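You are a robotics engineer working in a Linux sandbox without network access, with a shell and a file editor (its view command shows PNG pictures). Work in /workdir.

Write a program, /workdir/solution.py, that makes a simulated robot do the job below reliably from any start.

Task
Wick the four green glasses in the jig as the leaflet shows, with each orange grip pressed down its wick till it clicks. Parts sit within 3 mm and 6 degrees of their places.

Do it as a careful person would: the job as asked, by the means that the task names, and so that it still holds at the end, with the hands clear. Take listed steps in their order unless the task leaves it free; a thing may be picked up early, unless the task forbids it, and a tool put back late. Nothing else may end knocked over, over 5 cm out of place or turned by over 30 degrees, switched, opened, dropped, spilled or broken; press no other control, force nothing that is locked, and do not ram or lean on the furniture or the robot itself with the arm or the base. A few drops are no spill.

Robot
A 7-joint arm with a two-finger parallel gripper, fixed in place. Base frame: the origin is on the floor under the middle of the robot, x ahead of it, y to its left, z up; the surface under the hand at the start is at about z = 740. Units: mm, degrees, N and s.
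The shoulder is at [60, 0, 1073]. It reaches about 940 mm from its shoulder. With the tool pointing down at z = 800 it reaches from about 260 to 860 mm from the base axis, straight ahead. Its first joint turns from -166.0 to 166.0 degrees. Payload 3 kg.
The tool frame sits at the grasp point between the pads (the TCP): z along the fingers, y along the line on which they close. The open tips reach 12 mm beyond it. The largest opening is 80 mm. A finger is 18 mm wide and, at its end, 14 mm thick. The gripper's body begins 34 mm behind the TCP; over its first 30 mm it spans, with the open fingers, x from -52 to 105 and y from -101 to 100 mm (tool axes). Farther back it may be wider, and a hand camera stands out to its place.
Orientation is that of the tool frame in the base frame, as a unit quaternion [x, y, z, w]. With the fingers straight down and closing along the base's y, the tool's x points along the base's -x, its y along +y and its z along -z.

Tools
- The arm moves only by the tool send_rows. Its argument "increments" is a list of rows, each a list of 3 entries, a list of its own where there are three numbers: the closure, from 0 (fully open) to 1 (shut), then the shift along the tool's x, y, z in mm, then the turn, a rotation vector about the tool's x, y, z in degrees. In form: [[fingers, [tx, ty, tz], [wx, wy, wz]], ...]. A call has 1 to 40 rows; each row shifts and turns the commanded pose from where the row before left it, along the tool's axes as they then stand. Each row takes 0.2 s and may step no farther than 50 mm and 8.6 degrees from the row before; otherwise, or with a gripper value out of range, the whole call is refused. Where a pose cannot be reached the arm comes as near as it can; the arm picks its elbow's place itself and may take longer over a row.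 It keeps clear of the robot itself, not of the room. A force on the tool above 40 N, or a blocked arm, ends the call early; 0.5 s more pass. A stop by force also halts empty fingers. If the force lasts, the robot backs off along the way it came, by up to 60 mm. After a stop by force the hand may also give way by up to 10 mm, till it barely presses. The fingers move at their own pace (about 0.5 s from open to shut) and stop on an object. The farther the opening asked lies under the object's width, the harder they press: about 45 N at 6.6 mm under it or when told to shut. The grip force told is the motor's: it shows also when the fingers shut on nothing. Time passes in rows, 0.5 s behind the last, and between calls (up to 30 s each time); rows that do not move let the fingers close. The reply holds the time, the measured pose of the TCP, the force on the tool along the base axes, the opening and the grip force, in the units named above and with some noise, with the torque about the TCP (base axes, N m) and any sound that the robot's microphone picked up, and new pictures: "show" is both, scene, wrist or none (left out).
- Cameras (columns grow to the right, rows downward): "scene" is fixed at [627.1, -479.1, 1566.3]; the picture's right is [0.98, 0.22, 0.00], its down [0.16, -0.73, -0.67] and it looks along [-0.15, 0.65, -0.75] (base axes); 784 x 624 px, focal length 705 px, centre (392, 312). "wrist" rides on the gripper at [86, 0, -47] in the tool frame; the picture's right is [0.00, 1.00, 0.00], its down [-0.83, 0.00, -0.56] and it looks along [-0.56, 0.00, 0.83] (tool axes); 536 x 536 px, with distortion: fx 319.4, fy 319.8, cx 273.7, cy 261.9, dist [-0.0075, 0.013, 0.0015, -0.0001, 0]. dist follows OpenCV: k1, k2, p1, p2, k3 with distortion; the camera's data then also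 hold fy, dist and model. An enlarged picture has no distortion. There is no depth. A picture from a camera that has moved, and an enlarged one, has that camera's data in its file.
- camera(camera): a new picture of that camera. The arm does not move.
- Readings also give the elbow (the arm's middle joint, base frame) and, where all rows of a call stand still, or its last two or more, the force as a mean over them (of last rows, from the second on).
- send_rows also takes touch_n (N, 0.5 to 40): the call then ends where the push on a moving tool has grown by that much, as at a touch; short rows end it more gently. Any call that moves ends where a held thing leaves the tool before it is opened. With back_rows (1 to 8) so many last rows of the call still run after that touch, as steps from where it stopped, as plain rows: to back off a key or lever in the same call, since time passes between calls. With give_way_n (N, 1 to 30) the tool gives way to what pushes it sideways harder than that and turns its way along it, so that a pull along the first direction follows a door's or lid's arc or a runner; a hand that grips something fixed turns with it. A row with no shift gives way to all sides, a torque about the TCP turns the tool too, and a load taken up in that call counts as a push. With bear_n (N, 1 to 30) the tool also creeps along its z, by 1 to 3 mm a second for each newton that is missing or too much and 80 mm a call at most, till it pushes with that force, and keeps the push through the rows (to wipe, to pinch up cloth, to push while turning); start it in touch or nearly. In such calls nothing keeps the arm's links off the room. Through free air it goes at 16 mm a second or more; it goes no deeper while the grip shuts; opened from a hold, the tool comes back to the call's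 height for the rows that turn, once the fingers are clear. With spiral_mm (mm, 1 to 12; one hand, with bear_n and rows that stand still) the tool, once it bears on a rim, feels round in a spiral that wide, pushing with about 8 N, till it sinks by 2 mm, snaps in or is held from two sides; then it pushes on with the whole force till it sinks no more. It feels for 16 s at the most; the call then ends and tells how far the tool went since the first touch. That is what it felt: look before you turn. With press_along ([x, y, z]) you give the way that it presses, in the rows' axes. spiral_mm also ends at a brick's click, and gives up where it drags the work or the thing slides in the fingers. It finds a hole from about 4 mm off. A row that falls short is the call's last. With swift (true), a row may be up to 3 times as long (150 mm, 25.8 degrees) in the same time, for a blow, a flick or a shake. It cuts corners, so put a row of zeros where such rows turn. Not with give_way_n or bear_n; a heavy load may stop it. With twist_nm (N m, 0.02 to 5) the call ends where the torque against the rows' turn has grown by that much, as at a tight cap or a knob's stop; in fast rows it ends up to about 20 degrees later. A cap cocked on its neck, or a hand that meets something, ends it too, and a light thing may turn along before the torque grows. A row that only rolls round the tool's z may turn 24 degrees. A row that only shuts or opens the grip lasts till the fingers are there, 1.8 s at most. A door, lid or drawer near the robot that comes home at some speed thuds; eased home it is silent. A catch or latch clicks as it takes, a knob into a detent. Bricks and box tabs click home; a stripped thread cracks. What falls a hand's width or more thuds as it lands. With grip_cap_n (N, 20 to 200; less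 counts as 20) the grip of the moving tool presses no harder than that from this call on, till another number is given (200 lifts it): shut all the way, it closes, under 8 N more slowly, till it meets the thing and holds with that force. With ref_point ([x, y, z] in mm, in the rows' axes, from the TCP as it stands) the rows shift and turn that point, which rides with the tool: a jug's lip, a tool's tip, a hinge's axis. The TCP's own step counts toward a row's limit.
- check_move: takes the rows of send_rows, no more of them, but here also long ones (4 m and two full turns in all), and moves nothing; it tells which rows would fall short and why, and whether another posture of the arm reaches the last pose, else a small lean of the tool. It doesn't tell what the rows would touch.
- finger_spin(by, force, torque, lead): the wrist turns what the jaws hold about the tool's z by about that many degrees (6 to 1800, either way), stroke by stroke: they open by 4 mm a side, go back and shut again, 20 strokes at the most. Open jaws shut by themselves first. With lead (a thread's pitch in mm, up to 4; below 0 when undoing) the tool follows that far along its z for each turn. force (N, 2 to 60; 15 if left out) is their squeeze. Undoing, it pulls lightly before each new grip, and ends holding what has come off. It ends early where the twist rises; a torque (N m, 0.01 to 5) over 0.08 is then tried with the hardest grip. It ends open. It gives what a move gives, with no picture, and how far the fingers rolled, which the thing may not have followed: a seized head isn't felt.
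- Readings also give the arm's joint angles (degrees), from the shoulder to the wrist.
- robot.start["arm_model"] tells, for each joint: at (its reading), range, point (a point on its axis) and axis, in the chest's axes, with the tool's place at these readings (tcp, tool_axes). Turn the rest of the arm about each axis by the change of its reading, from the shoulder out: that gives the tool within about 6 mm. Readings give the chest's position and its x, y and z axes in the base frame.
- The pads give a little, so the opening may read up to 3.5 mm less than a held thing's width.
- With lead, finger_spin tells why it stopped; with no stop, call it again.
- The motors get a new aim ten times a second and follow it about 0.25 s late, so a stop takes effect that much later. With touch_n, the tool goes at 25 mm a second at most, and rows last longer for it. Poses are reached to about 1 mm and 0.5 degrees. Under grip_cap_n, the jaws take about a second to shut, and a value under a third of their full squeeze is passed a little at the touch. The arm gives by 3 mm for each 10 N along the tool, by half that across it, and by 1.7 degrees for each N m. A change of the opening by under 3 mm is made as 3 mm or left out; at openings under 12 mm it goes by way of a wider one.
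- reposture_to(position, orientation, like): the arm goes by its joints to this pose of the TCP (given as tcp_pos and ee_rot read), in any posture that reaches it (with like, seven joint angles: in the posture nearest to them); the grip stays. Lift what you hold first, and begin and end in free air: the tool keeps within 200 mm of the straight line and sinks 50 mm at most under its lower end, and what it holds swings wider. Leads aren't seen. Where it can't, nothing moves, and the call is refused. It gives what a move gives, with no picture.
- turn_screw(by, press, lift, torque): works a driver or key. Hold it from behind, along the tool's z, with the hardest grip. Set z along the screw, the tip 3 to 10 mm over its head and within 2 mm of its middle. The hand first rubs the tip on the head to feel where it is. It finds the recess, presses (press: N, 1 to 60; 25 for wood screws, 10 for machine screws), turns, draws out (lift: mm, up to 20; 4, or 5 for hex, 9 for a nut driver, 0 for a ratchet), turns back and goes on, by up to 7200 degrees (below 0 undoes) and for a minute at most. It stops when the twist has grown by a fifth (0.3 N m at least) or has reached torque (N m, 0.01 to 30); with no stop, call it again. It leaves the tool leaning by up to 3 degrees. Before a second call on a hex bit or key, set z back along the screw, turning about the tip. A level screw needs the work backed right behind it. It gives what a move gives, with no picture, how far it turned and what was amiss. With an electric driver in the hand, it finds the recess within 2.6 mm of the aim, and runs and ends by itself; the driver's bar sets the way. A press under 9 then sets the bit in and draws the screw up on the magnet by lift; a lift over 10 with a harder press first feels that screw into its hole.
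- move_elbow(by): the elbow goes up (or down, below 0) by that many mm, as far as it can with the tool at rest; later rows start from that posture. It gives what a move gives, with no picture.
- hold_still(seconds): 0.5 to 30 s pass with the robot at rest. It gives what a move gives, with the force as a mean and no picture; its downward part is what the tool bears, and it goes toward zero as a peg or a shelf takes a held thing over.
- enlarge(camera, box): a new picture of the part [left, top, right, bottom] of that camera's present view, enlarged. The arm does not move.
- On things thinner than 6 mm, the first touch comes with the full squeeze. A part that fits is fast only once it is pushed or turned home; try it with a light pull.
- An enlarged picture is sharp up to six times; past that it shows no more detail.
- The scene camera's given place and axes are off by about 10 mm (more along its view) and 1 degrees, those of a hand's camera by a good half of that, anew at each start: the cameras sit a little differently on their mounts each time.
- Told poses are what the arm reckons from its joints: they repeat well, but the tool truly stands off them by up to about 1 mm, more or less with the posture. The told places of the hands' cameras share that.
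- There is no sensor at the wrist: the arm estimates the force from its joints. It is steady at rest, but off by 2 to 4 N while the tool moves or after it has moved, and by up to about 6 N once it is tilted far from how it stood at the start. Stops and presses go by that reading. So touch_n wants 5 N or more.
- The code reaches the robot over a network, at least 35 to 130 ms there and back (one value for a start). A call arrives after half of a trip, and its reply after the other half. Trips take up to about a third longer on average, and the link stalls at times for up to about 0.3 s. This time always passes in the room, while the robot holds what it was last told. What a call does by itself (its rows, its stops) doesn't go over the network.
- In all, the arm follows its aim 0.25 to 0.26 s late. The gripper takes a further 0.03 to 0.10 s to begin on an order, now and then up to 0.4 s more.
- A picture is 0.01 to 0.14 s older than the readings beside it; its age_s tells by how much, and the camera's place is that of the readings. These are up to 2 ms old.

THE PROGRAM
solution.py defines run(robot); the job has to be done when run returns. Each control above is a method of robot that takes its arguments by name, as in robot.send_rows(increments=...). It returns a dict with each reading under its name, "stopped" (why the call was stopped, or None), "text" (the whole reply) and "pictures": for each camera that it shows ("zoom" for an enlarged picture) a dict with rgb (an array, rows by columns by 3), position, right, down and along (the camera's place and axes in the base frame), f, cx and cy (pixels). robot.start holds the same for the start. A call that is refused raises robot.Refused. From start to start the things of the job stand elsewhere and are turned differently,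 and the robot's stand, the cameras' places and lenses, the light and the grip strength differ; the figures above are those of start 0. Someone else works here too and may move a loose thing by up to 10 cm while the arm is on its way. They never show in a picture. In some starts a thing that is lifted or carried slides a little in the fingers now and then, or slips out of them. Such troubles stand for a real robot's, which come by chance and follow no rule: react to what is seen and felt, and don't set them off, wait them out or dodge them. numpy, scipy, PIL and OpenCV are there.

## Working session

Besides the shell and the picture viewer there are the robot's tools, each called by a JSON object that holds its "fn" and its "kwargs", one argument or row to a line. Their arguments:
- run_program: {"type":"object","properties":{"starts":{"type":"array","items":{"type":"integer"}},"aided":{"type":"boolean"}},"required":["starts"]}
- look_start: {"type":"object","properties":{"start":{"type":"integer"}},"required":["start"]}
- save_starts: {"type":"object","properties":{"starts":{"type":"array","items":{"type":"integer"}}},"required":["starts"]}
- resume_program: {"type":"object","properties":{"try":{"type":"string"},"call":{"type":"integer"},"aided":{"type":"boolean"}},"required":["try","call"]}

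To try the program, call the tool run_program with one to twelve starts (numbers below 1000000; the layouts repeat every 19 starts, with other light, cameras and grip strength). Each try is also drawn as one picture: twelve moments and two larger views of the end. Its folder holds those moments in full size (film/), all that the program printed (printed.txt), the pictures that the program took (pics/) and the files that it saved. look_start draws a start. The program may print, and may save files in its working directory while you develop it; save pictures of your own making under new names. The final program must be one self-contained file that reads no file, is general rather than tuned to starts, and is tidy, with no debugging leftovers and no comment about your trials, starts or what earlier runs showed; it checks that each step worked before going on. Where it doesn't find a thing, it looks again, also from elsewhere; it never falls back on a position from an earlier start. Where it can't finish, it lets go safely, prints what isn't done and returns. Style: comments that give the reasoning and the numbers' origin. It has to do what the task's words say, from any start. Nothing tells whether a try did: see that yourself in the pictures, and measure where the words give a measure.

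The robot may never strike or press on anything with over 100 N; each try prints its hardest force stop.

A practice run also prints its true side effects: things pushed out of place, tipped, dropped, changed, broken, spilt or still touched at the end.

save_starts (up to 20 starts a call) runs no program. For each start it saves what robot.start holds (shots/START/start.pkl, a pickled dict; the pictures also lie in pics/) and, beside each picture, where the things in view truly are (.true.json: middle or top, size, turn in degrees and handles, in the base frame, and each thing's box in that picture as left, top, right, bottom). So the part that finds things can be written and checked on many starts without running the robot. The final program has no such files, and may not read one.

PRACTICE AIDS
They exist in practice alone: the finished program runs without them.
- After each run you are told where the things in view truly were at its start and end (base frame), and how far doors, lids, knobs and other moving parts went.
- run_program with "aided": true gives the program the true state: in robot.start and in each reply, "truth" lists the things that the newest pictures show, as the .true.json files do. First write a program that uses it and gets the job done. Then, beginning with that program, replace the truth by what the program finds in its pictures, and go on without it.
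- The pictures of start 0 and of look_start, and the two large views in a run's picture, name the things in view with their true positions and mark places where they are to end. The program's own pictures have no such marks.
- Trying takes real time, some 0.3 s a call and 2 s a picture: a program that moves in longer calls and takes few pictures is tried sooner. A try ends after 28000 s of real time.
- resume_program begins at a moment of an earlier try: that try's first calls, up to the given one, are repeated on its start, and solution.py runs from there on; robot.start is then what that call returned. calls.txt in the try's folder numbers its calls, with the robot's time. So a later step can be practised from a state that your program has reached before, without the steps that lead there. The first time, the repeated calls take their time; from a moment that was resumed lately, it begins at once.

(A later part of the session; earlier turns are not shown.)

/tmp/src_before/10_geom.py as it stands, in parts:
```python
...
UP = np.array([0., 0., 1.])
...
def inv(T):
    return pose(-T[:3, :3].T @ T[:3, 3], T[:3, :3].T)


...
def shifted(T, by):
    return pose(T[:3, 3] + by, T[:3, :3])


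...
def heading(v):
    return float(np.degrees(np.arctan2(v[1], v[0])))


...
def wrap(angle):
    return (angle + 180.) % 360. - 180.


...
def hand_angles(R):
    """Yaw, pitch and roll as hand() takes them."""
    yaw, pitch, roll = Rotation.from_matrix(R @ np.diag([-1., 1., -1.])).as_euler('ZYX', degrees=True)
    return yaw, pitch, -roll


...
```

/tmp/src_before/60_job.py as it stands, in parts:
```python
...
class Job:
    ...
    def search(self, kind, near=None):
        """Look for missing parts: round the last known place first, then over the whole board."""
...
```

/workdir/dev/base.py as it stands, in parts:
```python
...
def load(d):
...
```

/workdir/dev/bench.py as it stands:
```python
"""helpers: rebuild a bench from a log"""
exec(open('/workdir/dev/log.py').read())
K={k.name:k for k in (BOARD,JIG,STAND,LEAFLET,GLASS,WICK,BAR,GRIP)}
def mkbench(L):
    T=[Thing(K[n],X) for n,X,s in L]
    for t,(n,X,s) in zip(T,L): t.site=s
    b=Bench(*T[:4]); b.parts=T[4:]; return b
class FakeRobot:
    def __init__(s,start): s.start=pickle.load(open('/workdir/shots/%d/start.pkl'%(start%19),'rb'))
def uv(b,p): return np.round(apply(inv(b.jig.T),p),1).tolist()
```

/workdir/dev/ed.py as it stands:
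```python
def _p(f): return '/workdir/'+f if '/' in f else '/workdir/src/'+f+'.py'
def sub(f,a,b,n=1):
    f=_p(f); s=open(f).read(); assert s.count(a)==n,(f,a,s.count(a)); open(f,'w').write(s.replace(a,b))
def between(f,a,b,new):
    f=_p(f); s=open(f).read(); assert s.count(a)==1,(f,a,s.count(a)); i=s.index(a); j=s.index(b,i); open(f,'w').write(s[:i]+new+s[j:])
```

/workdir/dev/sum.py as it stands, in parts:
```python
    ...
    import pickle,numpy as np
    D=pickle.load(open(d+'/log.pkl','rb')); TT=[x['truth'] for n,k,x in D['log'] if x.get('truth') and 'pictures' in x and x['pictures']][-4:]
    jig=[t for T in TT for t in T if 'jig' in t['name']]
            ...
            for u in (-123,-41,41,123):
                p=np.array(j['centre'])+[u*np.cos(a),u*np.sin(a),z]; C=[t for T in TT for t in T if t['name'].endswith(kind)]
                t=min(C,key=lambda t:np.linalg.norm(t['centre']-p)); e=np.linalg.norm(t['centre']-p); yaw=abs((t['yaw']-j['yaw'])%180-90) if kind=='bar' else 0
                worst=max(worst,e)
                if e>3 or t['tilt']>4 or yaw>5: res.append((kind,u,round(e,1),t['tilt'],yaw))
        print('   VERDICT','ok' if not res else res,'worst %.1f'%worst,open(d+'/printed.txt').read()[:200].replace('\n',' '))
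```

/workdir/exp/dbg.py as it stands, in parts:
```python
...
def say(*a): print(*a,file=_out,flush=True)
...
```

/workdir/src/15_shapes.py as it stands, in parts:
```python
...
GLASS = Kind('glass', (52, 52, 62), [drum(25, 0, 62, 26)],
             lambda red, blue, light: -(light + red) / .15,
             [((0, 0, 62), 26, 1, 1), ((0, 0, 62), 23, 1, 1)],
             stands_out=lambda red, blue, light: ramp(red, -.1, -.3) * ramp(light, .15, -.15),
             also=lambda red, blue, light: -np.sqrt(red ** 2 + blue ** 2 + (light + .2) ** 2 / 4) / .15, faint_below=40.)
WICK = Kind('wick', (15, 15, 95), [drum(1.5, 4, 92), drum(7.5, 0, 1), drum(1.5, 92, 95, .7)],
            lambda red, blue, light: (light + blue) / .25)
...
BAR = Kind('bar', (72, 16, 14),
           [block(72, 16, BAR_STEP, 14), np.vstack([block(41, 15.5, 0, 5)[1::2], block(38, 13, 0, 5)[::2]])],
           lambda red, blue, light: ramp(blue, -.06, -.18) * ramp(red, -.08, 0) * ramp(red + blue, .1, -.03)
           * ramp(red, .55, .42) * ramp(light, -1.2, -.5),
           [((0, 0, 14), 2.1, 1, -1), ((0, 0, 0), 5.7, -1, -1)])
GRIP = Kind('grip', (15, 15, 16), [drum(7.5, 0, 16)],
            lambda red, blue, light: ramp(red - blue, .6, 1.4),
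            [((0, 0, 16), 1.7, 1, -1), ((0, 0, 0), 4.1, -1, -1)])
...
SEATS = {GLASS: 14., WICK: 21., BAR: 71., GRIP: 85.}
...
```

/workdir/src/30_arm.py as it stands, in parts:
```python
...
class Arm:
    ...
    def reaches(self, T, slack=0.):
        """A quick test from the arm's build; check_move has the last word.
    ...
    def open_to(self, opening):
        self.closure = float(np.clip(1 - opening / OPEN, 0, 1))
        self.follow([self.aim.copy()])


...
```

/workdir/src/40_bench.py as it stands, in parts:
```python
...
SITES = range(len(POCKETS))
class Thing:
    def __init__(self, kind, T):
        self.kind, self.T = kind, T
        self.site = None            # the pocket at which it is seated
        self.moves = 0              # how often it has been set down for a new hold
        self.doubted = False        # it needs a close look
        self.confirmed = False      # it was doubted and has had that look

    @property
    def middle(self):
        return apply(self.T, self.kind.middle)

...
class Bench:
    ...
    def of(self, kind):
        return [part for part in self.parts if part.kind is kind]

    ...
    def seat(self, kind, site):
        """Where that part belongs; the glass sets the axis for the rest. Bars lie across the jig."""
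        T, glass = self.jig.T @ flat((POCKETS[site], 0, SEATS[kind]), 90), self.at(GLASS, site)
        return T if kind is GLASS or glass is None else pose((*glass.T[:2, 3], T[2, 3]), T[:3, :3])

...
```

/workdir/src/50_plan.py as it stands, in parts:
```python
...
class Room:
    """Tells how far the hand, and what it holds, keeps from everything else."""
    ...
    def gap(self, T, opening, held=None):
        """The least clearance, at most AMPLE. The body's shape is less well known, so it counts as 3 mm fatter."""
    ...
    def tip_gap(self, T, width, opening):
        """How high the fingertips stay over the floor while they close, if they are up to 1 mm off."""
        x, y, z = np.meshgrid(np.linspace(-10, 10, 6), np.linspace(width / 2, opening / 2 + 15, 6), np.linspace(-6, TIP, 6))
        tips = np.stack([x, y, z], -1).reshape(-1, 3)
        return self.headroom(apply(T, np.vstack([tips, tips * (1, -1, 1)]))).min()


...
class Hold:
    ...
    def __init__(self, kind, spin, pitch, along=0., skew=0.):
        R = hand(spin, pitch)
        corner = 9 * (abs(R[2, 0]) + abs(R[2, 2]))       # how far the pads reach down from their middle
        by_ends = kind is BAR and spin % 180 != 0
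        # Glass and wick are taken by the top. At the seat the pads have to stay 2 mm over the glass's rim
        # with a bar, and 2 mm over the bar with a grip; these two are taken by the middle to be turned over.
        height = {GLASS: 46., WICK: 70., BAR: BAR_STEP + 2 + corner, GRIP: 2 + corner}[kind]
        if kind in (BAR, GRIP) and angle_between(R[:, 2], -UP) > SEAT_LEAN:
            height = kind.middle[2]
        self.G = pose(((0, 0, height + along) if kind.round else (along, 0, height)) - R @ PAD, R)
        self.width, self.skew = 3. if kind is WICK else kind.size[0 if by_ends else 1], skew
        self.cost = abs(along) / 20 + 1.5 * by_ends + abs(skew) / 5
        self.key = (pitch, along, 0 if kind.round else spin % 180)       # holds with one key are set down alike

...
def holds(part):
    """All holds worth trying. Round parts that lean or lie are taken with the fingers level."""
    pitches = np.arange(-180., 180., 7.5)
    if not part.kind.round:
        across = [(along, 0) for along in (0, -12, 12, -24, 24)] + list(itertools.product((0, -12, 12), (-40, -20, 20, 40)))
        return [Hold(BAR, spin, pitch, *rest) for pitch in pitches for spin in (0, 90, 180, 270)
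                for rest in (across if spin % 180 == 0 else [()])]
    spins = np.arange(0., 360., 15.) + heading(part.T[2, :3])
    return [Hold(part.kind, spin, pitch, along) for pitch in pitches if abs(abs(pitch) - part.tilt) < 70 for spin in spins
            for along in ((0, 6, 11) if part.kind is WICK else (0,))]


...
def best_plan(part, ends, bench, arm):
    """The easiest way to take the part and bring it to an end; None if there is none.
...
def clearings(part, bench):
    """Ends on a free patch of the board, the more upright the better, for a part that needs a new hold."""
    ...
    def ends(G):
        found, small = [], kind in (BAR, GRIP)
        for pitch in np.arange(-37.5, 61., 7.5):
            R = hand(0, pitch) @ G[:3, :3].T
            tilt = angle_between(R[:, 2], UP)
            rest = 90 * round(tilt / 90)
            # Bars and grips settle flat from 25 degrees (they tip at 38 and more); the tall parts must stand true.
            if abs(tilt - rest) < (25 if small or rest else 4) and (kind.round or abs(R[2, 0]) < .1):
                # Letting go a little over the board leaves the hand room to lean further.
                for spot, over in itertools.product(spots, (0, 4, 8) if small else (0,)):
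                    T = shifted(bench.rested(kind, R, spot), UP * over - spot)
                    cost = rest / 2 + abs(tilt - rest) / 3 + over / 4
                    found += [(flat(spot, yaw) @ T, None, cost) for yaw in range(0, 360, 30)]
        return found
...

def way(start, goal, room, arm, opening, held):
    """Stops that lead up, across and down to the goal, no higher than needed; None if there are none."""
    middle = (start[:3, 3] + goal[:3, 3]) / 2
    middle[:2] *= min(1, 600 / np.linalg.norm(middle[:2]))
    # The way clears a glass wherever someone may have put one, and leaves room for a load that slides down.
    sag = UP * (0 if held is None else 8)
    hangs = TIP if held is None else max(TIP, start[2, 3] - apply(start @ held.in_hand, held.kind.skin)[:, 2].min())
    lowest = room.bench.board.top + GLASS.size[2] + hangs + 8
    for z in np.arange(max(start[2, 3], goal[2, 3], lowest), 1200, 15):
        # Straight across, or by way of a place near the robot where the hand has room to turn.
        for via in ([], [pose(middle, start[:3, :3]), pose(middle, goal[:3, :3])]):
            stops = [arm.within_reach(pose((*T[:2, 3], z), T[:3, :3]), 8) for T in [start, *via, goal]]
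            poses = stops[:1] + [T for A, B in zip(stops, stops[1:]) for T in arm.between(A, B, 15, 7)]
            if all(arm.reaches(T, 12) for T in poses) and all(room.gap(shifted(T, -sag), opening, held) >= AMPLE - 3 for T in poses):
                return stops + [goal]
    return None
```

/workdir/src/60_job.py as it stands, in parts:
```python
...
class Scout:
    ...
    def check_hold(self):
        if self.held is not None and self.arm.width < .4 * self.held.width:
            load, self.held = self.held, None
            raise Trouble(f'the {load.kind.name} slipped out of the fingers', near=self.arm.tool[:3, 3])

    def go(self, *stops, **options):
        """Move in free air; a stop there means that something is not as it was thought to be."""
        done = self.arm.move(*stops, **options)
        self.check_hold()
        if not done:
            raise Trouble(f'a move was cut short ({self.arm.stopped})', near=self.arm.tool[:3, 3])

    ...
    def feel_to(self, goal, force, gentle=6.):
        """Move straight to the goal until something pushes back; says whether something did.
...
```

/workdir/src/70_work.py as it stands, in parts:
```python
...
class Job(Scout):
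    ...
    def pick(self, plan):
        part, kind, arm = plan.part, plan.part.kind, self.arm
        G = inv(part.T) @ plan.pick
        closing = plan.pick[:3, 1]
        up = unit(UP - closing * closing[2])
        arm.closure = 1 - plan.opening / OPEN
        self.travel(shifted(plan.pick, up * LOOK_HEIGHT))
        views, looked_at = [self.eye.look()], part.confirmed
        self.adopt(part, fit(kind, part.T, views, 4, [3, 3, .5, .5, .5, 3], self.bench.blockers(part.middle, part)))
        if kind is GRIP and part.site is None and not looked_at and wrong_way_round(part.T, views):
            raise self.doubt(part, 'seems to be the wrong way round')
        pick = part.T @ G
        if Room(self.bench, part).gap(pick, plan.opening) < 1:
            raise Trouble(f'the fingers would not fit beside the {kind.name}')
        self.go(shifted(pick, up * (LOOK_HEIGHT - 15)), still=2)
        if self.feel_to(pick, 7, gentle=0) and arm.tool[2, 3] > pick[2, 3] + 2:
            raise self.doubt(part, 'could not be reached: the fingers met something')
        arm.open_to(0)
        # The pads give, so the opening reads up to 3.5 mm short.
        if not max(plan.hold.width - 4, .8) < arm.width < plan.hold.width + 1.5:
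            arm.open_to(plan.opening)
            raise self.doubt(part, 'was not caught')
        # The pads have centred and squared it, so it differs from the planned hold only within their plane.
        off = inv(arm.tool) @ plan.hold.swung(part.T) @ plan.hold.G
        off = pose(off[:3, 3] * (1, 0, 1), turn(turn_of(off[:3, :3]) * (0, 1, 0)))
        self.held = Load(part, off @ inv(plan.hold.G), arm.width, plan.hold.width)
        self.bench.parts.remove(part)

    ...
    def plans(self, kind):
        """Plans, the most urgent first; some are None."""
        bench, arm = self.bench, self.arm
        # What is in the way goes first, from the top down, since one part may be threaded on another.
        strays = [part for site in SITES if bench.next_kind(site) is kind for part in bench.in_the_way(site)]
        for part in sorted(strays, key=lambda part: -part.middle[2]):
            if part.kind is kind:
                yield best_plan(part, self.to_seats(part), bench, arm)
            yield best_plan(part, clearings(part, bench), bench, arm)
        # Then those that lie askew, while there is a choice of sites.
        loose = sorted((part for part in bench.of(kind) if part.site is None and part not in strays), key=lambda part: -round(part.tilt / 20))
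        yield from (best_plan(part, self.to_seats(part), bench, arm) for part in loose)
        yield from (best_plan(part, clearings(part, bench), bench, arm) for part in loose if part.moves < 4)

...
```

{"fn": "run_program", "kwargs": {
  "starts": [1,43,46,48,49,50,52,54,55,56],
  "aided": true
}}

```text
start 1: the program ran to its end; ended at 822 s after 426 calls; force stops 0; side effects: none; picture: runs/024_start1/film.png
truly, at the start (base frame, mm): wicking jig middle [431.0, 301.0, 766.0], turned -45.0 degrees; candle glass middle [71.0, 443.0, 783.0], turned -71.0 degrees; candle glass middle [204.0, 513.0, 783.0], turned 85.0 degrees; candle glass middle [242.0, 611.0, 783.0], turned -91.0 degrees; candle glass middle [129.0, 363.0, 783.0], turned -22.0 degrees; waxed wick middle [551.0, 97.0, 805.0], turned -45.0 degrees; waxed wick middle [582.0, 66.0, 805.0], turned -45.0 degrees; waxed wick middle [613.0, 35.0, 805.0], turned -45.0 degrees; waxed wick middle [644.0, 4.0, 805.0], turned -45.0 degrees; centring bar middle [566.0, 316.0, 759.0], turned 112.0 degrees; centring bar middle [616.0, 128.0, 759.0], turned -171.0 degrees; centring bar middle [690.0, 106.0, 759.0], turned 45.0 degrees; centring bar middle [724.0, 72.0, 759.0], turned 45.0 degrees; wick grip middle [284.0, 275.0, 760.0], turned -91.0 degrees; wick grip middle [315.0, 242.0, 760.0], turned 92.0 degrees; wick grip middle [721.0, 211.0, 747.0], turned 133.0 degrees
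truly, at the end (base frame, mm): wicking jig middle [431.0, 301.0, 766.0], turned -45.0 degrees; candle glass middle [345.0, 388.0, 797.0], turned -99.0 degrees; candle glass middle [518.0, 214.0, 797.0], turned 11.0 degrees; candle glass middle [402.0, 330.0, 797.0], turned -165.0 degrees; candle glass middle [460.0, 273.0, 797.0], turned -94.0 degrees; waxed wick middle [517.0, 214.0, 820.0], turned 4.0 degrees; waxed wick middle [460.0, 273.0, 820.0], turned -35.0 degrees; waxed wick middle [402.0, 329.0, 820.0], turned -16.0 degrees; centring bar middle [460.0, 273.0, 830.0], turned -136.0 degrees; centring bar middle [402.0, 329.0, 830.0], turned -135.0 degrees; centring bar middle [345.0, 388.0, 830.0], turned -135.0 degrees; centring bar middle [517.0, 215.0, 830.0], turned 45.0 degrees; wick grip middle [345.0, 388.0, 845.0], turned -46.0 degrees; wick grip middle [460.0, 273.0, 845.0], turned 92.0 degrees; wick grip middle [402.0, 329.0, 845.0], turned 179.0 degrees; wick grip middle [517.0, 214.0, 845.0], turned 2.0 degrees

start 43: the program ran to its end; ended at 629 s after 323 calls; force stops 0; side effects: none; picture: runs/024_start43/film.png
truly, at the start (base frame, mm): wicking jig middle [573.0, 372.0, 766.0], turned -45.0 degrees; candle glass middle [471.0, 645.0, 783.0], turned 83.0 degrees; candle glass middle [367.0, 448.0, 783.0], turned -83.0 degrees; candle glass middle [231.0, 483.0, 783.0], turned -81.0 degrees; candle glass middle [370.0, 329.0, 783.0], turned 98.0 degrees; waxed wick middle [692.0, 168.0, 805.0], turned -45.0 degrees; waxed wick middle [723.0, 136.0, 805.0], turned -45.0 degrees; waxed wick middle [754.0, 105.0, 805.0], turned -45.0 degrees; waxed wick middle [786.0, 74.0, 805.0], turned -45.0 degrees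; centring bar middle [793.0, 294.0, 759.0], turned 172.0 degrees; centring bar middle [728.0, 353.0, 759.0], turned 98.0 degrees; centring bar middle [747.0, 209.0, 759.0], turned -18.0 degrees; centring bar middle [865.0, 143.0, 759.0], turned 45.0 degrees; wick grip middle [454.0, 370.0, 760.0], turned -45.0 degrees; wick grip middle [532.0, 173.0, 760.0], turned 35.0 degrees; wick grip middle [506.0, 212.0, 760.0], turned -14.0 degrees
truly, at the end (base frame, mm): wicking jig middle [573.0, 372.0, 766.0], turned -45.0 degrees; candle glass middle [544.0, 401.0, 797.0], turned 35.0 degrees; candle glass middle [486.0, 458.0, 797.0], turned -98.0 degrees; candle glass middle [601.0, 343.0, 797.0], turned -138.0 degrees; candle glass middle [660.0, 285.0, 797.0], turned 52.0 degrees; waxed wick middle [659.0, 286.0, 820.0], turned -42.0 degrees; waxed wick middle [486.0, 458.0, 820.0], turned 20.0 degrees; waxed wick middle [544.0, 401.0, 820.0], turned 19.0 degrees; waxed wick middle [601.0, 343.0, 820.0], turned 6.0 degrees; centring bar middle [545.0, 401.0, 830.0], turned 45.0 degrees; centring bar middle [659.0, 286.0, 830.0], turned -135.0 degrees; centring bar middle [486.0, 458.0, 830.0], turned -135.0 degrees; centring bar middle [601.0, 344.0, 830.0], turned 45.0 degrees; wick grip middle [659.0, 286.0, 845.0], turned -60.0 degrees; wick grip middle [486.0, 458.0, 845.0], turned 95.0 degrees; wick grip middle [601.0, 343.0, 845.0], turned 0.0 degrees

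start 46: the program ran to its end; ended at 604 s after 304 calls; force stops 0; side effects: none; picture: runs/024_start46/film.png
truly, at the start (base frame, mm): wicking jig middle [573.0, 301.0, 766.0], turned -45.0 degrees; candle glass middle [362.0, 413.0, 783.0], turned 163.0 degrees; candle glass middle [265.0, 390.0, 783.0], turned -87.0 degrees; candle glass middle [375.0, 580.0, 783.0], turned -18.0 degrees; candle glass middle [274.0, 518.0, 783.0], turned 113.0 degrees; waxed wick middle [692.0, 97.0, 805.0], turned -45.0 degrees; waxed wick middle [723.0, 66.0, 805.0], turned -45.0 degrees; waxed wick middle [754.0, 35.0, 805.0], turned -45.0 degrees; waxed wick middle [786.0, 4.0, 805.0], turned -45.0 degrees; centring bar middle [760.0, 284.0, 759.0], turned 115.0 degrees; centring bar middle [598.0, 124.0, 759.0], turned -12.0 degrees; centring bar middle [739.0, 131.0, 759.0], turned -24.0 degrees; centring bar middle [907.0, 136.0, 759.0], turned 9.0 degrees; wick grip middle [393.0, 235.0, 760.0], turned 63.0 degrees; wick grip middle [465.0, 211.0, 760.0], turned 173.0 degrees; wick grip middle [639.0, 338.0, 760.0], turned 155.0 degrees
truly, at the end (base frame, mm): wicking jig middle [573.0, 301.0, 766.0], turned -45.0 degrees; candle glass middle [487.0, 388.0, 797.0], turned 146.0 degrees; candle glass middle [602.0, 273.0, 797.0], turned -154.0 degrees; candle glass middle [544.0, 330.0, 797.0], turned -79.0 degrees; candle glass middle [661.0, 215.0, 797.0], turned 48.0 degrees; waxed wick middle [662.0, 215.0, 820.0], turned -8.0 degrees; waxed wick middle [488.0, 388.0, 820.0], turned -26.0 degrees; waxed wick middle [545.0, 330.0, 820.0], turned -34.0 degrees; waxed wick middle [603.0, 273.0, 820.0], turned 6.0 degrees; centring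 bar middle [545.0, 329.0, 830.0], turned -135.0 degrees; centring bar middle [487.0, 388.0, 830.0], turned 45.0 degrees; centring bar middle [662.0, 215.0, 830.0], turned 45.0 degrees; centring bar middle [603.0, 272.0, 830.0], turned 45.0 degrees; wick grip middle [545.0, 330.0, 845.0], turned 62.0 degrees; wick grip middle [603.0, 273.0, 845.0], turned -172.0 degrees; wick grip middle [662.0, 215.0, 845.0], turned 154.0 degrees

start 48: the program ran to its end; ended at 634 s after 346 calls; force stops 0; side effects: none; picture: runs/024_start48/film.png
truly, at the start (base frame, mm): wicking jig middle [537.0, 266.0, 766.0], turned -45.0 degrees; candle glass middle [209.0, 433.0, 783.0], turned -135.0 degrees; candle glass middle [418.0, 548.0, 783.0], turned -14.0 degrees; candle glass middle [265.0, 482.0, 783.0], turned 145.0 degrees; candle glass middle [404.0, 269.0, 783.0], turned -142.0 degrees; waxed wick middle [657.0, 62.0, 805.0], turned -45.0 degrees; waxed wick middle [688.0, 30.0, 805.0], turned -45.0 degrees; waxed wick middle [719.0, -1.0, 805.0], turned -45.0 degrees; waxed wick middle [750.0, -32.0, 805.0], turned -45.0 degrees; centring bar middle [826.0, 160.0, 759.0], turned -113.0 degrees; centring bar middle [707.0, -86.0, 759.0], turned 168.0 degrees; centring bar middle [796.0, 71.0, 759.0], turned 45.0 degrees; centring bar middle [830.0, 37.0, 759.0], turned 45.0 degrees; wick grip middle [313.0, 235.0, 760.0], turned -110.0 degrees; wick grip middle [624.0, 361.0, 760.0], turned -58.0 degrees; wick grip middle [435.0, 170.0, 760.0], turned 171.0 degrees
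truly, at the end (base frame, mm): wicking jig middle [537.0, 266.0, 766.0], turned -45.0 degrees; candle glass middle [450.0, 352.0, 797.0], turned -168.0 degrees; candle glass middle [566.0, 237.0, 797.0], turned -77.0 degrees; candle glass middle [624.0, 178.0, 797.0], turned 86.0 degrees; candle glass middle [508.0, 295.0, 797.0], turned 174.0 degrees; waxed wick middle [625.0, 177.0, 820.0], turned 1.0 degrees; waxed wick middle [566.0, 237.0, 820.0], turned -38.0 degrees; waxed wick middle [450.0, 352.0, 820.0], turned 20.0 degrees; waxed wick middle [508.0, 294.0, 820.0], turned 14.0 degrees; centring bar middle [509.0, 294.0, 830.0], turned -135.0 degrees; centring bar middle [625.0, 177.0, 830.0], turned 45.0 degrees; centring bar middle [450.0, 352.0, 830.0], turned 45.0 degrees; centring bar middle [566.0, 237.0, 830.0], turned 46.0 degrees; wick grip middle [450.0, 352.0, 845.0], turned -111.0 degrees; wick grip middle [566.0, 237.0, 845.0], turned -13.0 degrees; wick grip middle [508.0, 294.0, 845.0], turned 170.0 degrees

start 49: the program ran to its end; ended at 1248 s after 600 calls; force stops 0; side effects: none; picture: runs/024_start49/film.png
truly, at the start (base frame, mm): wicking jig middle [573.0, 372.0, 766.0], turned -45.0 degrees; candle glass middle [236.0, 520.0, 783.0], turned -119.0 degrees; candle glass middle [322.0, 571.0, 783.0], turned 63.0 degrees; candle glass middle [385.0, 321.0, 783.0], turned -116.0 degrees; candle glass middle [556.0, 518.0, 783.0], turned -109.0 degrees; waxed wick middle [692.0, 168.0, 805.0], turned -45.0 degrees; waxed wick middle [723.0, 136.0, 805.0], turned -45.0 degrees; waxed wick middle [754.0, 105.0, 805.0], turned -45.0 degrees; waxed wick middle [786.0, 74.0, 805.0], turned -45.0 degrees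; centring bar middle [677.0, 393.0, 759.0], turned -50.0 degrees; centring bar middle [733.0, 45.0, 759.0], turned 113.0 degrees; centring bar middle [792.0, 126.0, 759.0], turned -45.0 degrees; centring bar middle [861.0, 175.0, 759.0], turned 113.0 degrees; wick grip middle [454.0, 370.0, 760.0], turned -45.0 degrees; wick grip middle [544.0, 169.0, 760.0], turned 109.0 degrees; wick grip middle [611.0, 448.0, 760.0], turned -175.0 degrees
truly, at the end (base frame, mm): wicking jig middle [573.0, 372.0, 766.0], turned -45.0 degrees; candle glass middle [487.0, 460.0, 797.0], turned -149.0 degrees; candle glass middle [660.0, 286.0, 797.0], turned -2.0 degrees; candle glass middle [544.0, 401.0, 797.0], turned -160.0 degrees; candle glass middle [602.0, 344.0, 797.0], turned -141.0 degrees; waxed wick middle [544.0, 402.0, 820.0], turned 17.0 degrees; waxed wick middle [602.0, 344.0, 820.0], turned -40.0 degrees; waxed wick middle [487.0, 460.0, 820.0], turned 30.0 degrees; waxed wick middle [661.0, 286.0, 820.0], turned 3.0 degrees; centring bar middle [603.0, 344.0, 830.0], turned 45.0 degrees; centring bar middle [487.0, 459.0, 830.0], turned -135.0 degrees; centring bar middle [544.0, 402.0, 830.0], turned -134.0 degrees; centring bar middle [661.0, 286.0, 830.0], turned -136.0 degrees; wick grip middle [661.0, 286.0, 845.0], turned -87.0 degrees; wick grip middle [544.0, 402.0, 845.0], turned 125.0 degrees; wick grip middle [611.0, 448.0, 760.0], turned -175.0 degrees
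Not done: pocket 3 lacks its grip.

start 50: the program ran to its end; ended at 581 s after 315 calls; force stops 1, the hardest at 40 N; side effects: none; picture: runs/024_start50/film.png
truly, at the start (base frame, mm): wicking jig middle [502.0, 231.0, 766.0], turned -45.0 degrees; candle glass middle [251.0, 380.0, 783.0], turned 26.0 degrees; candle glass middle [483.0, 387.0, 783.0], turned 9.0 degrees; candle glass middle [293.0, 526.0, 783.0], turned -133.0 degrees; candle glass middle [192.0, 305.0, 783.0], turned 178.0 degrees; waxed wick middle [622.0, 26.0, 805.0], turned -45.0 degrees; waxed wick middle [653.0, -5.0, 805.0], turned -45.0 degrees; waxed wick middle [684.0, -36.0, 805.0], turned -45.0 degrees; waxed wick middle [715.0, -67.0, 805.0], turned -45.0 degrees; centring bar middle [675.0, 72.0, 759.0], turned 41.0 degrees; centring bar middle [651.0, 221.0, 759.0], turned 126.0 degrees; centring bar middle [585.0, -26.0, 759.0], turned 159.0 degrees; centring bar middle [530.0, 64.0, 759.0], turned 163.0 degrees; wick grip middle [331.0, 188.0, 760.0], turned -57.0 degrees; wick grip middle [403.0, 83.0, 760.0], turned 78.0 degrees; wick grip middle [484.0, -4.0, 760.0], turned -21.0 degrees
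truly, at the end (base frame, mm): wicking jig middle [502.0, 231.0, 766.0], turned -45.0 degrees; candle glass middle [415.0, 317.0, 797.0], turned -5.0 degrees; candle glass middle [531.0, 203.0, 797.0], turned -26.0 degrees; candle glass middle [473.0, 259.0, 797.0], turned 168.0 degrees; candle glass middle [589.0, 144.0, 797.0], turned 108.0 degrees; waxed wick middle [415.0, 318.0, 820.0], turned 15.0 degrees; waxed wick middle [590.0, 145.0, 820.0], turned -51.0 degrees; waxed wick middle [472.0, 259.0, 820.0], turned 3.0 degrees; waxed wick middle [532.0, 203.0, 820.0], turned 2.0 degrees; centring bar middle [589.0, 145.0, 830.0], turned 45.0 degrees; centring bar middle [473.0, 259.0, 830.0], turned 45.0 degrees; centring bar middle [532.0, 202.0, 830.0], turned 45.0 degrees; centring bar middle [414.0, 318.0, 830.0], turned -135.0 degrees; wick grip middle [415.0, 318.0, 845.0], turned -43.0 degrees; wick grip middle [590.0, 145.0, 845.0], turned 123.0 degrees; wick grip middle [532.0, 203.0, 845.0], turned 12.0 degrees

start 52: the program ran to its end; ended at 660 s after 347 calls; force stops 0; side effects: none; picture: runs/024_start52/film.png
truly, at the start (base frame, mm): wicking jig middle [537.0, 407.0, 766.0], turned -45.0 degrees; candle glass middle [239.0, 477.0, 783.0], turned 157.0 degrees; candle glass middle [351.0, 590.0, 783.0], turned -69.0 degrees; candle glass middle [187.0, 558.0, 783.0], turned -84.0 degrees; candle glass middle [425.0, 698.0, 783.0], turned -171.0 degrees; waxed wick middle [657.0, 203.0, 805.0], turned -45.0 degrees; waxed wick middle [688.0, 172.0, 805.0], turned -45.0 degrees; waxed wick middle [719.0, 141.0, 805.0], turned -45.0 degrees; waxed wick middle [750.0, 110.0, 805.0], turned -45.0 degrees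; centring bar middle [728.0, 280.0, 759.0], turned 45.0 degrees; centring bar middle [555.0, 243.0, 759.0], turned 67.0 degrees; centring bar middle [846.0, 206.0, 759.0], turned 3.0 degrees; centring bar middle [686.0, 112.0, 759.0], turned -42.0 degrees; wick grip middle [409.0, 383.0, 760.0], turned -161.0 degrees; wick grip middle [442.0, 327.0, 760.0], turned 62.0 degrees; wick grip middle [564.0, 163.0, 760.0], turned -41.0 degrees
truly, at the end (base frame, mm): wicking jig middle [538.0, 407.0, 766.0], turned -45.0 degrees; candle glass middle [567.0, 378.0, 797.0], turned 88.0 degrees; candle glass middle [508.0, 437.0, 797.0], turned -52.0 degrees; candle glass middle [625.0, 320.0, 797.0], turned -150.0 degrees; candle glass middle [451.0, 495.0, 797.0], turned 176.0 degrees; waxed wick middle [451.0, 496.0, 820.0], turned 33.0 degrees; waxed wick middle [508.0, 438.0, 820.0], turned 15.0 degrees; waxed wick middle [625.0, 321.0, 820.0], turned 15.0 degrees; waxed wick middle [568.0, 379.0, 820.0], turned -34.0 degrees; centring bar middle [508.0, 438.0, 830.0], turned -135.0 degrees; centring bar middle [567.0, 378.0, 830.0], turned 45.0 degrees; centring bar middle [625.0, 321.0, 830.0], turned 47.0 degrees; centring bar middle [451.0, 496.0, 830.0], turned 46.0 degrees; wick grip middle [508.0, 438.0, 845.0], turned -162.0 degrees; wick grip middle [625.0, 321.0, 845.0], turned 63.0 degrees; wick grip middle [568.0, 379.0, 845.0], turned 4.0 degrees

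start 54: the program ran to its end; ended at 605 s after 314 calls; force stops 0; side effects: none; picture: runs/024_start54/film.png
truly, at the start (base frame, mm): wicking jig middle [573.0, 372.0, 766.0], turned -45.0 degrees; candle glass middle [332.0, 519.0, 783.0], turned 50.0 degrees; candle glass middle [532.0, 537.0, 783.0], turned 36.0 degrees; candle glass middle [239.0, 501.0, 783.0], turned 11.0 degrees; candle glass middle [437.0, 611.0, 783.0], turned 160.0 degrees; waxed wick middle [692.0, 168.0, 805.0], turned -45.0 degrees; waxed wick middle [723.0, 136.0, 805.0], turned -45.0 degrees; waxed wick middle [754.0, 105.0, 805.0], turned -45.0 degrees; waxed wick middle [786.0, 74.0, 805.0], turned -45.0 degrees; centring bar middle [686.0, 395.0, 759.0], turned -112.0 degrees; centring bar middle [808.0, 238.0, 759.0], turned 45.0 degrees; centring bar middle [866.0, 200.0, 759.0], turned -18.0 degrees; centring bar middle [743.0, 351.0, 759.0], turned -94.0 degrees; wick grip middle [427.0, 334.0, 760.0], turned 117.0 degrees; wick grip middle [502.0, 192.0, 760.0], turned -25.0 degrees; wick grip middle [479.0, 238.0, 760.0], turned 16.0 degrees
truly, at the end (base frame, mm): wicking jig middle [573.0, 372.0, 766.0], turned -45.0 degrees; candle glass middle [486.0, 458.0, 797.0], turned 34.0 degrees; candle glass middle [602.0, 343.0, 797.0], turned -19.0 degrees; candle glass middle [544.0, 401.0, 797.0], turned -63.0 degrees; candle glass middle [661.0, 285.0, 797.0], turned 97.0 degrees; waxed wick middle [662.0, 285.0, 820.0], turned -37.0 degrees; waxed wick middle [603.0, 343.0, 820.0], turned -34.0 degrees; waxed wick middle [487.0, 458.0, 820.0], turned 30.0 degrees; waxed wick middle [545.0, 401.0, 820.0], turned -22.0 degrees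; centring bar middle [603.0, 343.0, 830.0], turned -135.0 degrees; centring bar middle [486.0, 457.0, 830.0], turned -135.0 degrees; centring bar middle [661.0, 285.0, 830.0], turned -135.0 degrees; centring bar middle [545.0, 401.0, 830.0], turned 45.0 degrees; wick grip middle [487.0, 458.0, 845.0], turned 117.0 degrees; wick grip middle [603.0, 343.0, 845.0], turned 20.0 degrees; wick grip middle [545.0, 401.0, 845.0], turned 16.0 degrees

start 55: the program ran to its end; ended at 515 s after 268 calls; force stops 0; side effects: none; picture: runs/024_start55/film.png
truly, at the start (base frame, mm): wicking jig middle [559.0, 291.0, 766.0], turned 150.0 degrees; candle glass middle [382.0, 587.0, 783.0], turned -117.0 degrees; candle glass middle [352.0, 252.0, 783.0], turned 51.0 degrees; candle glass middle [366.0, 462.0, 783.0], turned 95.0 degrees; candle glass middle [301.0, 312.0, 783.0], turned -156.0 degrees; waxed wick middle [657.0, 62.0, 805.0], turned -45.0 degrees; waxed wick middle [688.0, 30.0, 805.0], turned -45.0 degrees; waxed wick middle [719.0, -1.0, 805.0], turned -45.0 degrees; waxed wick middle [750.0, -32.0, 805.0], turned -45.0 degrees; centring bar middle [569.0, 52.0, 759.0], turned -176.0 degrees; centring bar middle [867.0, 102.0, 759.0], turned 140.0 degrees; centring bar middle [786.0, 165.0, 759.0], turned 63.0 degrees; centring bar middle [746.0, 84.0, 759.0], turned -90.0 degrees; wick grip middle [419.0, 264.0, 760.0], turned -45.0 degrees; wick grip middle [464.0, 148.0, 760.0], turned -45.0 degrees; wick grip middle [427.0, 160.0, 760.0], turned 132.0 degrees
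truly, at the end (base frame, mm): wicking jig middle [559.0, 291.0, 766.0], turned 150.0 degrees; candle glass middle [666.0, 230.0, 797.0], turned -160.0 degrees; candle glass middle [452.0, 353.0, 797.0], turned 8.0 degrees; candle glass middle [594.0, 271.0, 797.0], turned 48.0 degrees; candle glass middle [524.0, 312.0, 797.0], turned 173.0 degrees; waxed wick middle [524.0, 313.0, 820.0], turned -34.0 degrees; waxed wick middle [665.0, 230.0, 820.0], turned -50.0 degrees; waxed wick middle [594.0, 272.0, 820.0], turned 0.0 degrees; waxed wick middle [452.0, 354.0, 820.0], turned -32.0 degrees; centring bar middle [524.0, 313.0, 830.0], turned -120.0 degrees; centring bar middle [665.0, 230.0, 830.0], turned -120.0 degrees; centring bar middle [594.0, 271.0, 830.0], turned -117.0 degrees; centring bar middle [452.0, 354.0, 830.0], turned -120.0 degrees; wick grip middle [452.0, 354.0, 845.0], turned -43.0 degrees; wick grip middle [594.0, 272.0, 845.0], turned -12.0 degrees; wick grip middle [524.0, 313.0, 845.0], turned 163.0 degrees

start 56: the program ran to its end; ended at 722 s after 392 calls; force stops 0; side effects: none; picture: runs/024_start56/film.png
truly, at the start (base frame, mm): wicking jig middle [573.0, 301.0, 766.0], turned -45.0 degrees; candle glass middle [314.0, 371.0, 783.0], turned 123.0 degrees; candle glass middle [325.0, 470.0, 783.0], turned -148.0 degrees; candle glass middle [423.0, 559.0, 783.0], turned 117.0 degrees; candle glass middle [574.0, 451.0, 783.0], turned 143.0 degrees; waxed wick middle [692.0, 97.0, 805.0], turned -45.0 degrees; waxed wick middle [723.0, 66.0, 805.0], turned -45.0 degrees; waxed wick middle [754.0, 35.0, 805.0], turned -45.0 degrees; waxed wick middle [786.0, 4.0, 805.0], turned -45.0 degrees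; centring bar middle [774.0, 241.0, 759.0], turned 15.0 degrees; centring bar middle [815.0, 174.0, 759.0], turned 41.0 degrees; centring bar middle [832.0, 106.0, 759.0], turned 45.0 degrees; centring bar middle [619.0, 151.0, 759.0], turned 127.0 degrees; wick grip middle [424.0, 253.0, 760.0], turned -156.0 degrees; wick grip middle [451.0, 191.0, 760.0], turned -20.0 degrees; wick grip middle [678.0, -28.0, 760.0], turned -17.0 degrees
truly, at the end (base frame, mm): wicking jig middle [573.0, 301.0, 766.0], turned -45.0 degrees; candle glass middle [660.0, 214.0, 797.0], turned 60.0 degrees; candle glass middle [487.0, 389.0, 797.0], turned -165.0 degrees; candle glass middle [545.0, 330.0, 797.0], turned 71.0 degrees; candle glass middle [603.0, 272.0, 797.0], turned 108.0 degrees; waxed wick middle [488.0, 389.0, 820.0], turned 16.0 degrees; waxed wick middle [545.0, 331.0, 820.0], turned 6.0 degrees; waxed wick middle [603.0, 272.0, 820.0], turned 4.0 degrees; waxed wick middle [661.0, 214.0, 820.0], turned -52.0 degrees; centring bar middle [603.0, 272.0, 830.0], turned -135.0 degrees; centring bar middle [487.0, 389.0, 830.0], turned 47.0 degrees; centring bar middle [544.0, 330.0, 830.0], turned 45.0 degrees; centring bar middle [661.0, 214.0, 830.0], turned -135.0 degrees; wick grip middle [603.0, 272.0, 845.0], turned -156.0 degrees; wick grip middle [661.0, 214.0, 845.0], turned -10.0 degrees; wick grip middle [488.0, 389.0, 845.0], turned 14.0 degrees
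```

```bash
cd /workdir; python3 - <<'E'
exec(open('/workdir/dev/ed.py').read())
sub('dev/sum.py',"and x['pictures']][-4:]","and x['pictures']]")
sub('dev/sum.py',"C=[t for T in TT for t in T if t['name'].endswith(kind)]","C=[t for T in TT for t in T if t['name'].endswith(kind) and np.linalg.norm(t['centre']-p)<10][-1:] or [t for t in TT[-1] if t['name'].endswith(kind)] or [j]")
sub('dev/sum.py',"round(e,1)","round(float(e),1)")
E
N=8 python3 dev/sum.py 024
```

```text
== 024_start1 picks 19
  PICK grip [271, 141, 747.9] tilt 90 hand [43, -7, 0] key [-97.5 0. 0. ] open 31.0 site None [60, -8, 0] skew 0.0 cost 45.7 call 31
      !! pick the grip seems to be the wrong way round | t 608.5 tcp [271, 140, 814.6] w 31.2
  PICK grip [271, 141, 747.8] tilt 90 hand [43, -15, 0] key [-105. 0. 0.] open 31.0 site None [60, -15, 0] skew 0.0 cost 46.7 call 3
      PUT DOWN [-276, 70, 760.1] tilt 90
  PICK grip [-278, 77, 759.6] tilt 90 hand [60, 45, 0] key [-45. 0. 0.] open 31.0 site None [90, -30, 0] skew 0.0 cost 13.2 call 362
      PUT DOWN [-278, -124, 758.6] tilt 14
   VERDICT [('grip', 123, 82.7, 0, 0)] worst 82.7 
== 024_start43 picks 16
   VERDICT [('grip', -41, 81.3, 0, 0)] worst 81.3 
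== 024_start46 picks 16
   VERDICT [('grip', -123, 82.7, 0, 0)] worst 82.7 
== 024_start48 picks 17
  PICK grip [75, -66, 759.8] tilt 0 hand [43, -23, 0] key [-22.5 0. 0. ] open 31.0 site 1 [58, -23, 0] skew 0.0 cost 8.1 call 279
      !! see_held the grip has slid in the fingers | t 515.5 tcp [-41, -2, 903.7] w 13.0
      PUT DOWN [-280, -106, 751.6] tilt 1
   VERDICT [('grip', 123, 82.0, 0, 0)] worst 82.0 
== 024_start49 picks 15
  PICK grip [-82, -86, 759.3] tilt 0 hand [47, -7, 0] key [-7.5 0. 0. ] open 31.0 site 3 [31, -8, 0] skew 0.0 cost 5.5 call 271
      !! advance no grip is to be had | t 596.2 tcp [124, 1, 906.9] w 27.2
      !! advance no grip is to be had | t 716.6 tcp [-18, 102, 866.8] w 79.6
      !! advance no grip is to be had | t 848.5 tcp [-18, 102, 865.8] w 79.6
      !! advance no grip is to be had | t 971.1 tcp [-18, 102, 866.4] w 79.6
      !! advance no grip is to be had | t 1088.2 tcp [-18, 101, 865.9] w 79.6
   VERDICT [('grip', -123, 81.3, 0, 0), ('grip', 41, 82.0, 0, 0)] worst 82.0 Not done: pocket 3 lacks its grip. 
== 024_start50 picks 16
   VERDICT [('grip', -41, 82.0, 0, 0)] worst 82.0 
== 024_start52 picks 17
  PICK glass [-354, -141, 782.3] tilt 0 hand [79, 0, 0] key [0. 0. 0.] open 68.0 site 0 [49, 0, 0] skew 0.0 cost 0.0 call 60
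      fit#0 glass v19 sup 0.10 moved [-0.1 1.2 0. ] 0.0deg err [-52.8 -0.6 -0.7] tilt 0.1/0
      !! pick the glass is not where it was | t 124.3 tcp [-355, -142, 856.1] w 68.1
  PICK bar [360, 76, 759.1] tilt 0 hand [3, -7, 0] key [ -7.5 -24. 0. ] open 32.0 site 3 [45, -8, 0] skew 0 cost 5.1 call 234
      fit#33 wick v68 sup 0.49 moved [-0. 1.1 -0. ] 1.3deg err [-1.2 1.8 -0.2] tilt 1.2/0
   VERDICT [('grip', -123, 79.9, 0, 0)] worst 79.9 
== 024_start54 picks 17
  PICK bar [329, 86, 758.2] tilt 0 hand [-18, -15, 0] key [-15. -24. 0.] open 32.0 site 3 [45, -15, 0] skew 0 cost 6.1 call 218
      HEARD thud 422.0
      !! go the bar slipped out of the fingers | t 422.0 tcp [207, 21, 905.8] w 0.0
   VERDICT [('grip', 123, 81.3, 0, 0)] worst 81.3 
== 024_start55 picks 16
   VERDICT [('grip', -123, 83.2, 0, 0)] worst 83.2 
== 024_start56 picks 17
  PICK grip [-8, -163, 759.2] tilt 0 hand [27, 0, 0] key [0. 0. 0.] open 31.0 site 1 [41, 0, 0] skew 0.0 cost 4.7 call 291
      fit#48 grip v70 sup 0.00 moved [-0. -0. -0.] 0.0deg err [-56.4 27.6 -0.8] tilt 0.0/0
      !! pick the grip is not where it was | t 525.7 tcp [-8, -163, 819.8] w 29.2
   VERDICT [('grip', -41, 81.4, 0, 0)] worst 81.4 
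```

```bash
cd /workdir; python3 - <<'E'
exec(open('/workdir/dev/ed.py').read())
sub('dev/sum.py',"        print('   VERDICT'","        res=[r for r in res if r!=next((q for q in res if q[2]>20),None)]\n        print('   VERDICT'")
sub('dev/sum.py',"worst=max(worst,e)","worst=max(worst,e*(e<20))")
E
grep -n -B8 -A3 "touch.*40\|above the limit\|force on the tool" runs/024_start50/steps.txt | cut -c1-220 | head -40; cat > /tmp/a.py <<'E'
exec(open('/workdir/dev/bench.py').read())
D=pickle.load(open('/workdir/runs/024_start50/log.pkl','rb'))
for i,(n,k,x) in enumerate(D['log']):
    if x.get('stopped') and 'as much' not in x['stopped']: print(i,n,{a:b for a,b in k.items() if a!='increments'},len(k['increments']),x['text'][:600])
D=pickle.load(open('/workdir/runs/024_start49/log.pkl','rb')); b=mkbench(D['bench']); j=Job(FakeRobot(49)); j.bench=b
print(uv(b,b.leaflet.T[:3,3]),wrap(heading(b.leaflet.T[:3,0])-heading(b.jig.T[:3,0])))
part=[p for p in b.of(GRIP) if p.site is None][0]; print(uv(b,part.middle),np.hypot(*part.middle[:2]))
room=Room(b,part); R=[]
for h in holds(part):
    T=part.T@h.G; T=shifted(T,UP*max(1-room.tip_gap(T,15,23),0))
    R.append((room.gap(T,23),j.arm.reaches(T),j.arm.reaches(T,12),np.round(hand_angles(T[:3,:3])).tolist()))
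for r in sorted(R,key=lambda r:-r[0])[:14]: print(r)
E
python3 /tmp/a.py
```

```text
110-   width 13.3 22.6
111-      held fit#53 grip v68 sup 1.00 slid [-0.2  0.2 -0.2] 0.1deg err [ 0.4  0.4 -1.4] tilt 0.1/1
112-      fit#54 bar v68 sup 0.63 moved [-0.1 -0.1 -0. ] 0.0deg err [-0.6  0.8 -1.4] tilt 0.0/0
113-   touch 7 above goal 5.2 F [ 1.8 -1.7  0.9]  
114-   touch 12 above goal 12.6 F [ 1.5 -1.3  0.5] snap 
115-      fit#55 grip v69 sup 0.88 moved [ 1.3  0.4 -0. ] 0.1deg err [-0.3  0.2 -1.5] tilt 0.1/0
116-PICK grip [34, -175, 758.7] tilt 0 hand [11, -7, 0] key [-7.5  0.   0. ] open 31.0 site 3 [55, -8, 0] skew 0.0 cost 5.2 call 265
117-      fit#56 grip v70 sup 1.00 moved [ 0.7 -0.6 -0.1] 0.0deg err [-0.3  0.9 -1.4] tilt 0.0/0
118:   touch 7 above goal -0.3 F [ 1.7 -2.2 -0.5]  stopped in row 10: the force on the tool passed its limit at 40 N (the readings are from after the stop); the commanded pose is now the measured one
119-   width 13.3 22.9
120-      held fit#57 grip v71 sup 1.00 slid [-0.1  0.3 -0. ] 0.3deg err [-0.1  0.6 -1.7] tilt 0.3/0
121-      fit#58 bar v71 sup 0.99 moved [0.7 0.2 0. ] 0.0deg err [-0.4  0.7 -1.3] tilt 0.1/0
268 send_rows {'touch_n': 7} 10 t: 505.7
tcp_pos: [401.1, 84.2, 765.4]
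ee_rot: [-0.1, 0.993, 0.005, 0.063]
ft_force: [1.7, -2.2, -0.5]
mean force: [0.22, -3.15, 6.74]
torque: [0.21, 0.06, -0.07]
gripper_width: 31.2
gripper_force: 0.0
joint angles: [20.0, 18.4, -9.5, 164.6, -15.9, -10.5, 15.4]
elbow: [231.1, 47.9, 1347.0]
joints allow a turn about the tool's z of: [270.0, -360.0]
chest position: [-0.1, -0.2, 1073.1]
chest axes: [[1.0, 0.0, 0.0], [0.0, 1.0, 0.0], [0.0, 0.0, 1.0]]
stops so far: 1, the hardest at 40 N
stopped in row 10: the force on the tool passed its limit at 40 N (the readings are from after the stop); the co
[72.3, 168.1, -12.0] 0.9296191489332273
[-26.7, 80.3, 8.1] 758.6698312779919
(np.float64(9.412456835830971), np.False_, np.False_, [57.0, 30.0, -0.0])
(np.float64(6.760658774864087), np.False_, np.False_, [42.0, 30.0, -0.0])
(np.float64(6.381369987849164), np.False_, np.False_, [27.0, 30.0, -0.0])
(np.float64(2.2116877360052367), np.False_, np.True_, [57.0, 22.0, -0.0])
(np.float64(1.4788712611752022), np.False_, np.False_, [72.0, 30.0, -0.0])
(np.float64(0.6293805021319372), np.True_, np.True_, [57.0, 15.0, -0.0])
(np.float64(-1.4786884081811098), np.False_, np.False_, [12.0, 30.0, -0.0])
(np.float64(-5.017650044418588), np.False_, np.True_, [42.0, 22.0, -0.0])
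(np.float64(-5.060068044831382), np.True_, np.True_, [57.0, 7.0, -0.0])
(np.float64(-5.182955233842989), np.True_, np.True_, [72.0, 22.0, -0.0])
(np.float64(-5.198343601665499), np.False_, np.True_, [-123.0, -7.0, 0.0])
(np.float64(-5.280285771090178), np.False_, np.True_, [27.0, 23.0, -0.0])
(np.float64(-5.41349451355768), np.True_, np.True_, [-138.0, -7.0, 0.0])
(np.float64(-5.896676655304532), np.True_, np.True_, [-153.0, -8.0, 0.0])
```

```bash
cd /workdir; cat > /tmp/e.py <<'E'
exec(open('/workdir/dev/ed.py').read())
sub('70_work','self.feel_to(pick, 7, gentle=0)','self.feel_to(pick, 7)')
sub('50_plan','for along in ((0, 6, 11) if part.kind is WICK else (0,))]','for along in {GLASS: (0,), WICK: (0, 6, 11), GRIP: (0, 5)}[part.kind]]')
sub('50_plan','self.cost = abs(along) / 20 + 1.5 * by_ends + abs(skew) / 5','self.cost = abs(along) / (1 if kind is GRIP else 20) + 1.5 * by_ends + abs(skew) / 5')
sub('50_plan','''def way(start''','''def shut_in(part, bench, arm):
    """Whether the hand could hardly get at the part once the jig is full."""
    full = copy.copy(bench)
    full.parts = [Thing(kind, bench.seat(kind, site)) for kind in SEATS for site in SITES]
    plan = best_plan(part, clearings(part, full), full, arm)
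    return plan is None or Room(full).gap(plan.pick, plan.opening) < 3.5


def way(start''')
sub('40_bench','''        self.confirmed = False      # it was doubted and has had that look
''','''        self.confirmed = False      # it was doubted and has had that look
        self.handy = False          # the hand will get at it when its turn comes
''')
sub('70_work','''        # Then those that lie askew''','''        # Small parts between the jig and the leaflet have to come out before the glasses and wicks fence them in.
        for part in bench.of(BAR) + bench.of(GRIP):
            if kind in (GLASS, WICK) and not (part.handy or part.moves or part.site is not None):
                part.handy = not shut_in(part, bench, arm)
                yield None if part.handy else best_plan(part, clearings(part, bench), bench, arm)
        # Then those that lie askew''')
E
python3 /tmp/e.py; cat > /tmp/a.py <<'E'
exec(open('/workdir/dev/bench.py').read())
def ang(T): return np.round(hand_angles(T[:3,:3])).astype(int).tolist()
for d in sorted(glob.glob('/workdir/runs/02[34]_*'))+['/workdir/runs/022_start%d'%s for s in (6,9,15)]:
    s=int(d.split('start')[1]); D=pickle.load(open(d+'/log.pkl','rb')); b=mkbench(D['snaps'][min(D['snaps'])][0]); j=Job(FakeRobot(s)); j.bench=b; t=time.time(); out=[]
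    for part in b.of(BAR)+b.of(GRIP):
        if shut_in(part,b,j.arm):
            p=best_plan(part,clearings(part,b),b,j.arm); out.append((part.kind.name,uv(b,part.middle),p and (ang(p.pick),round(float(p.cost),1),uv(b,p.goal[:3,3]))))
    print(s,s%19,out,'%.0fs'%(time.time()-t),flush=True)
E
python3 /tmp/a.py
```

```text
0 0 [] 8s
1 1 [] 5s
13 13 [] 10s
2 2 [] 6s
3 3 [] 5s
4 4 [] 7s
1 1 [] 5s
43 5 [] 6s
46 8 [] 9s
48 10 [] 5s
49 11 [('grip', [-26.9, 80.9, 8.8], ([79, 0, 0], 0.9, [-260.0, 75.0, 0.0]))] 20s
50 12 [] 7s
52 14 [] 4s
54 16 [] 4s
55 17 [('bar', [258.3, 4.7, 7.0], ([63, 0, 0], 0.1, [-3.5, -99.2, -0.0]))] 5s
56 18 [] 5s
6 6 [('grip', [25.1, 76.9, 8.2], ([33, 0, 0], 0.0, [-19.8, -124.6, -0.0]))] 13s
9 9 [('bar', [257.0, -15.2, 7.2], None), ('grip', [41.1, 72.8, 8.2], ([45, 0, 0], 0.0, [79.8, -145.4, 0.0]))] 15s
15 15 [] 6s
```

```bash
cd /workdir; cat > exp/drop.py <<'E'
# lets go of parts on their way, to practise the recovery
import os,re
_start=int(re.search(r'start(\d+)',os.getcwd()).group(1)); _rng=np.random.default_rng(_start)
_when={k:int(_rng.integers(4)) for k in SEATS if k.name in DROP}; _seen={k:0 for k in SEATS}
_put=Job.put_in
def _put_in(s,goal,site):
    kind=s.held.kind; n=_seen[kind]; _seen[kind]+=1
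    if _when.get(kind)==n:
        depth={GLASS:28,WICK:76}.get(kind,116)-SEATS[kind]; end=shifted(goal,UP*(depth+20))@inv(s.held.in_hand)
        stops=[s.arm.aim]+way(s.arm.aim,end,Room(s.bench),s.arm,s.arm.width,s.held)
        P=[(i,T) for i,(A,B) in enumerate(zip(stops,stops[1:])) for T in s.arm.between(A,B,10)]
        i,T=P[int(_rng.uniform(.1,1)*len(P))]
        s.go(*stops[1:i+1],T); s.arm.open_to(s.held.width+16); s.arm.open_to(0)
        say('   NOTE dropped',kind.name,'from',uv(T[:3,3]),'call',len(s.robot.log)); s.check_hold()
    return _put(s,goal,site)
Job.put_in=_put_in
E
echo "DROP=('glass','wick','bar','grip')" > exp/dropall.py
python3 - <<'E'
exec(open('/workdir/dev/ed.py').read())
sub('50_plan','np.arange(-37.5, 61., 7.5)','np.arange(-45., 68., 7.5)')
E
cat build.py; python3 build.py exp/dbg.py exp/dropall.py exp/drop.py
```

```text
"""python3 build.py [experiment.py]: joins src/*.py (and an experiment) into solution.py"""
import sys,glob
parts=[open(f).read().strip('\n') for f in sorted(glob.glob('/workdir/src/*.py'))]
if len(sys.argv)>1:
    parts+=[open('/workdir/exp/common.py').read()]+[open(f).read() for f in sys.argv[1:]]
open('/workdir/solution.py','w').write('\n\n\n'.join(parts)+'\n')
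compile(open('/workdir/solution.py').read(),'solution.py','exec')
```

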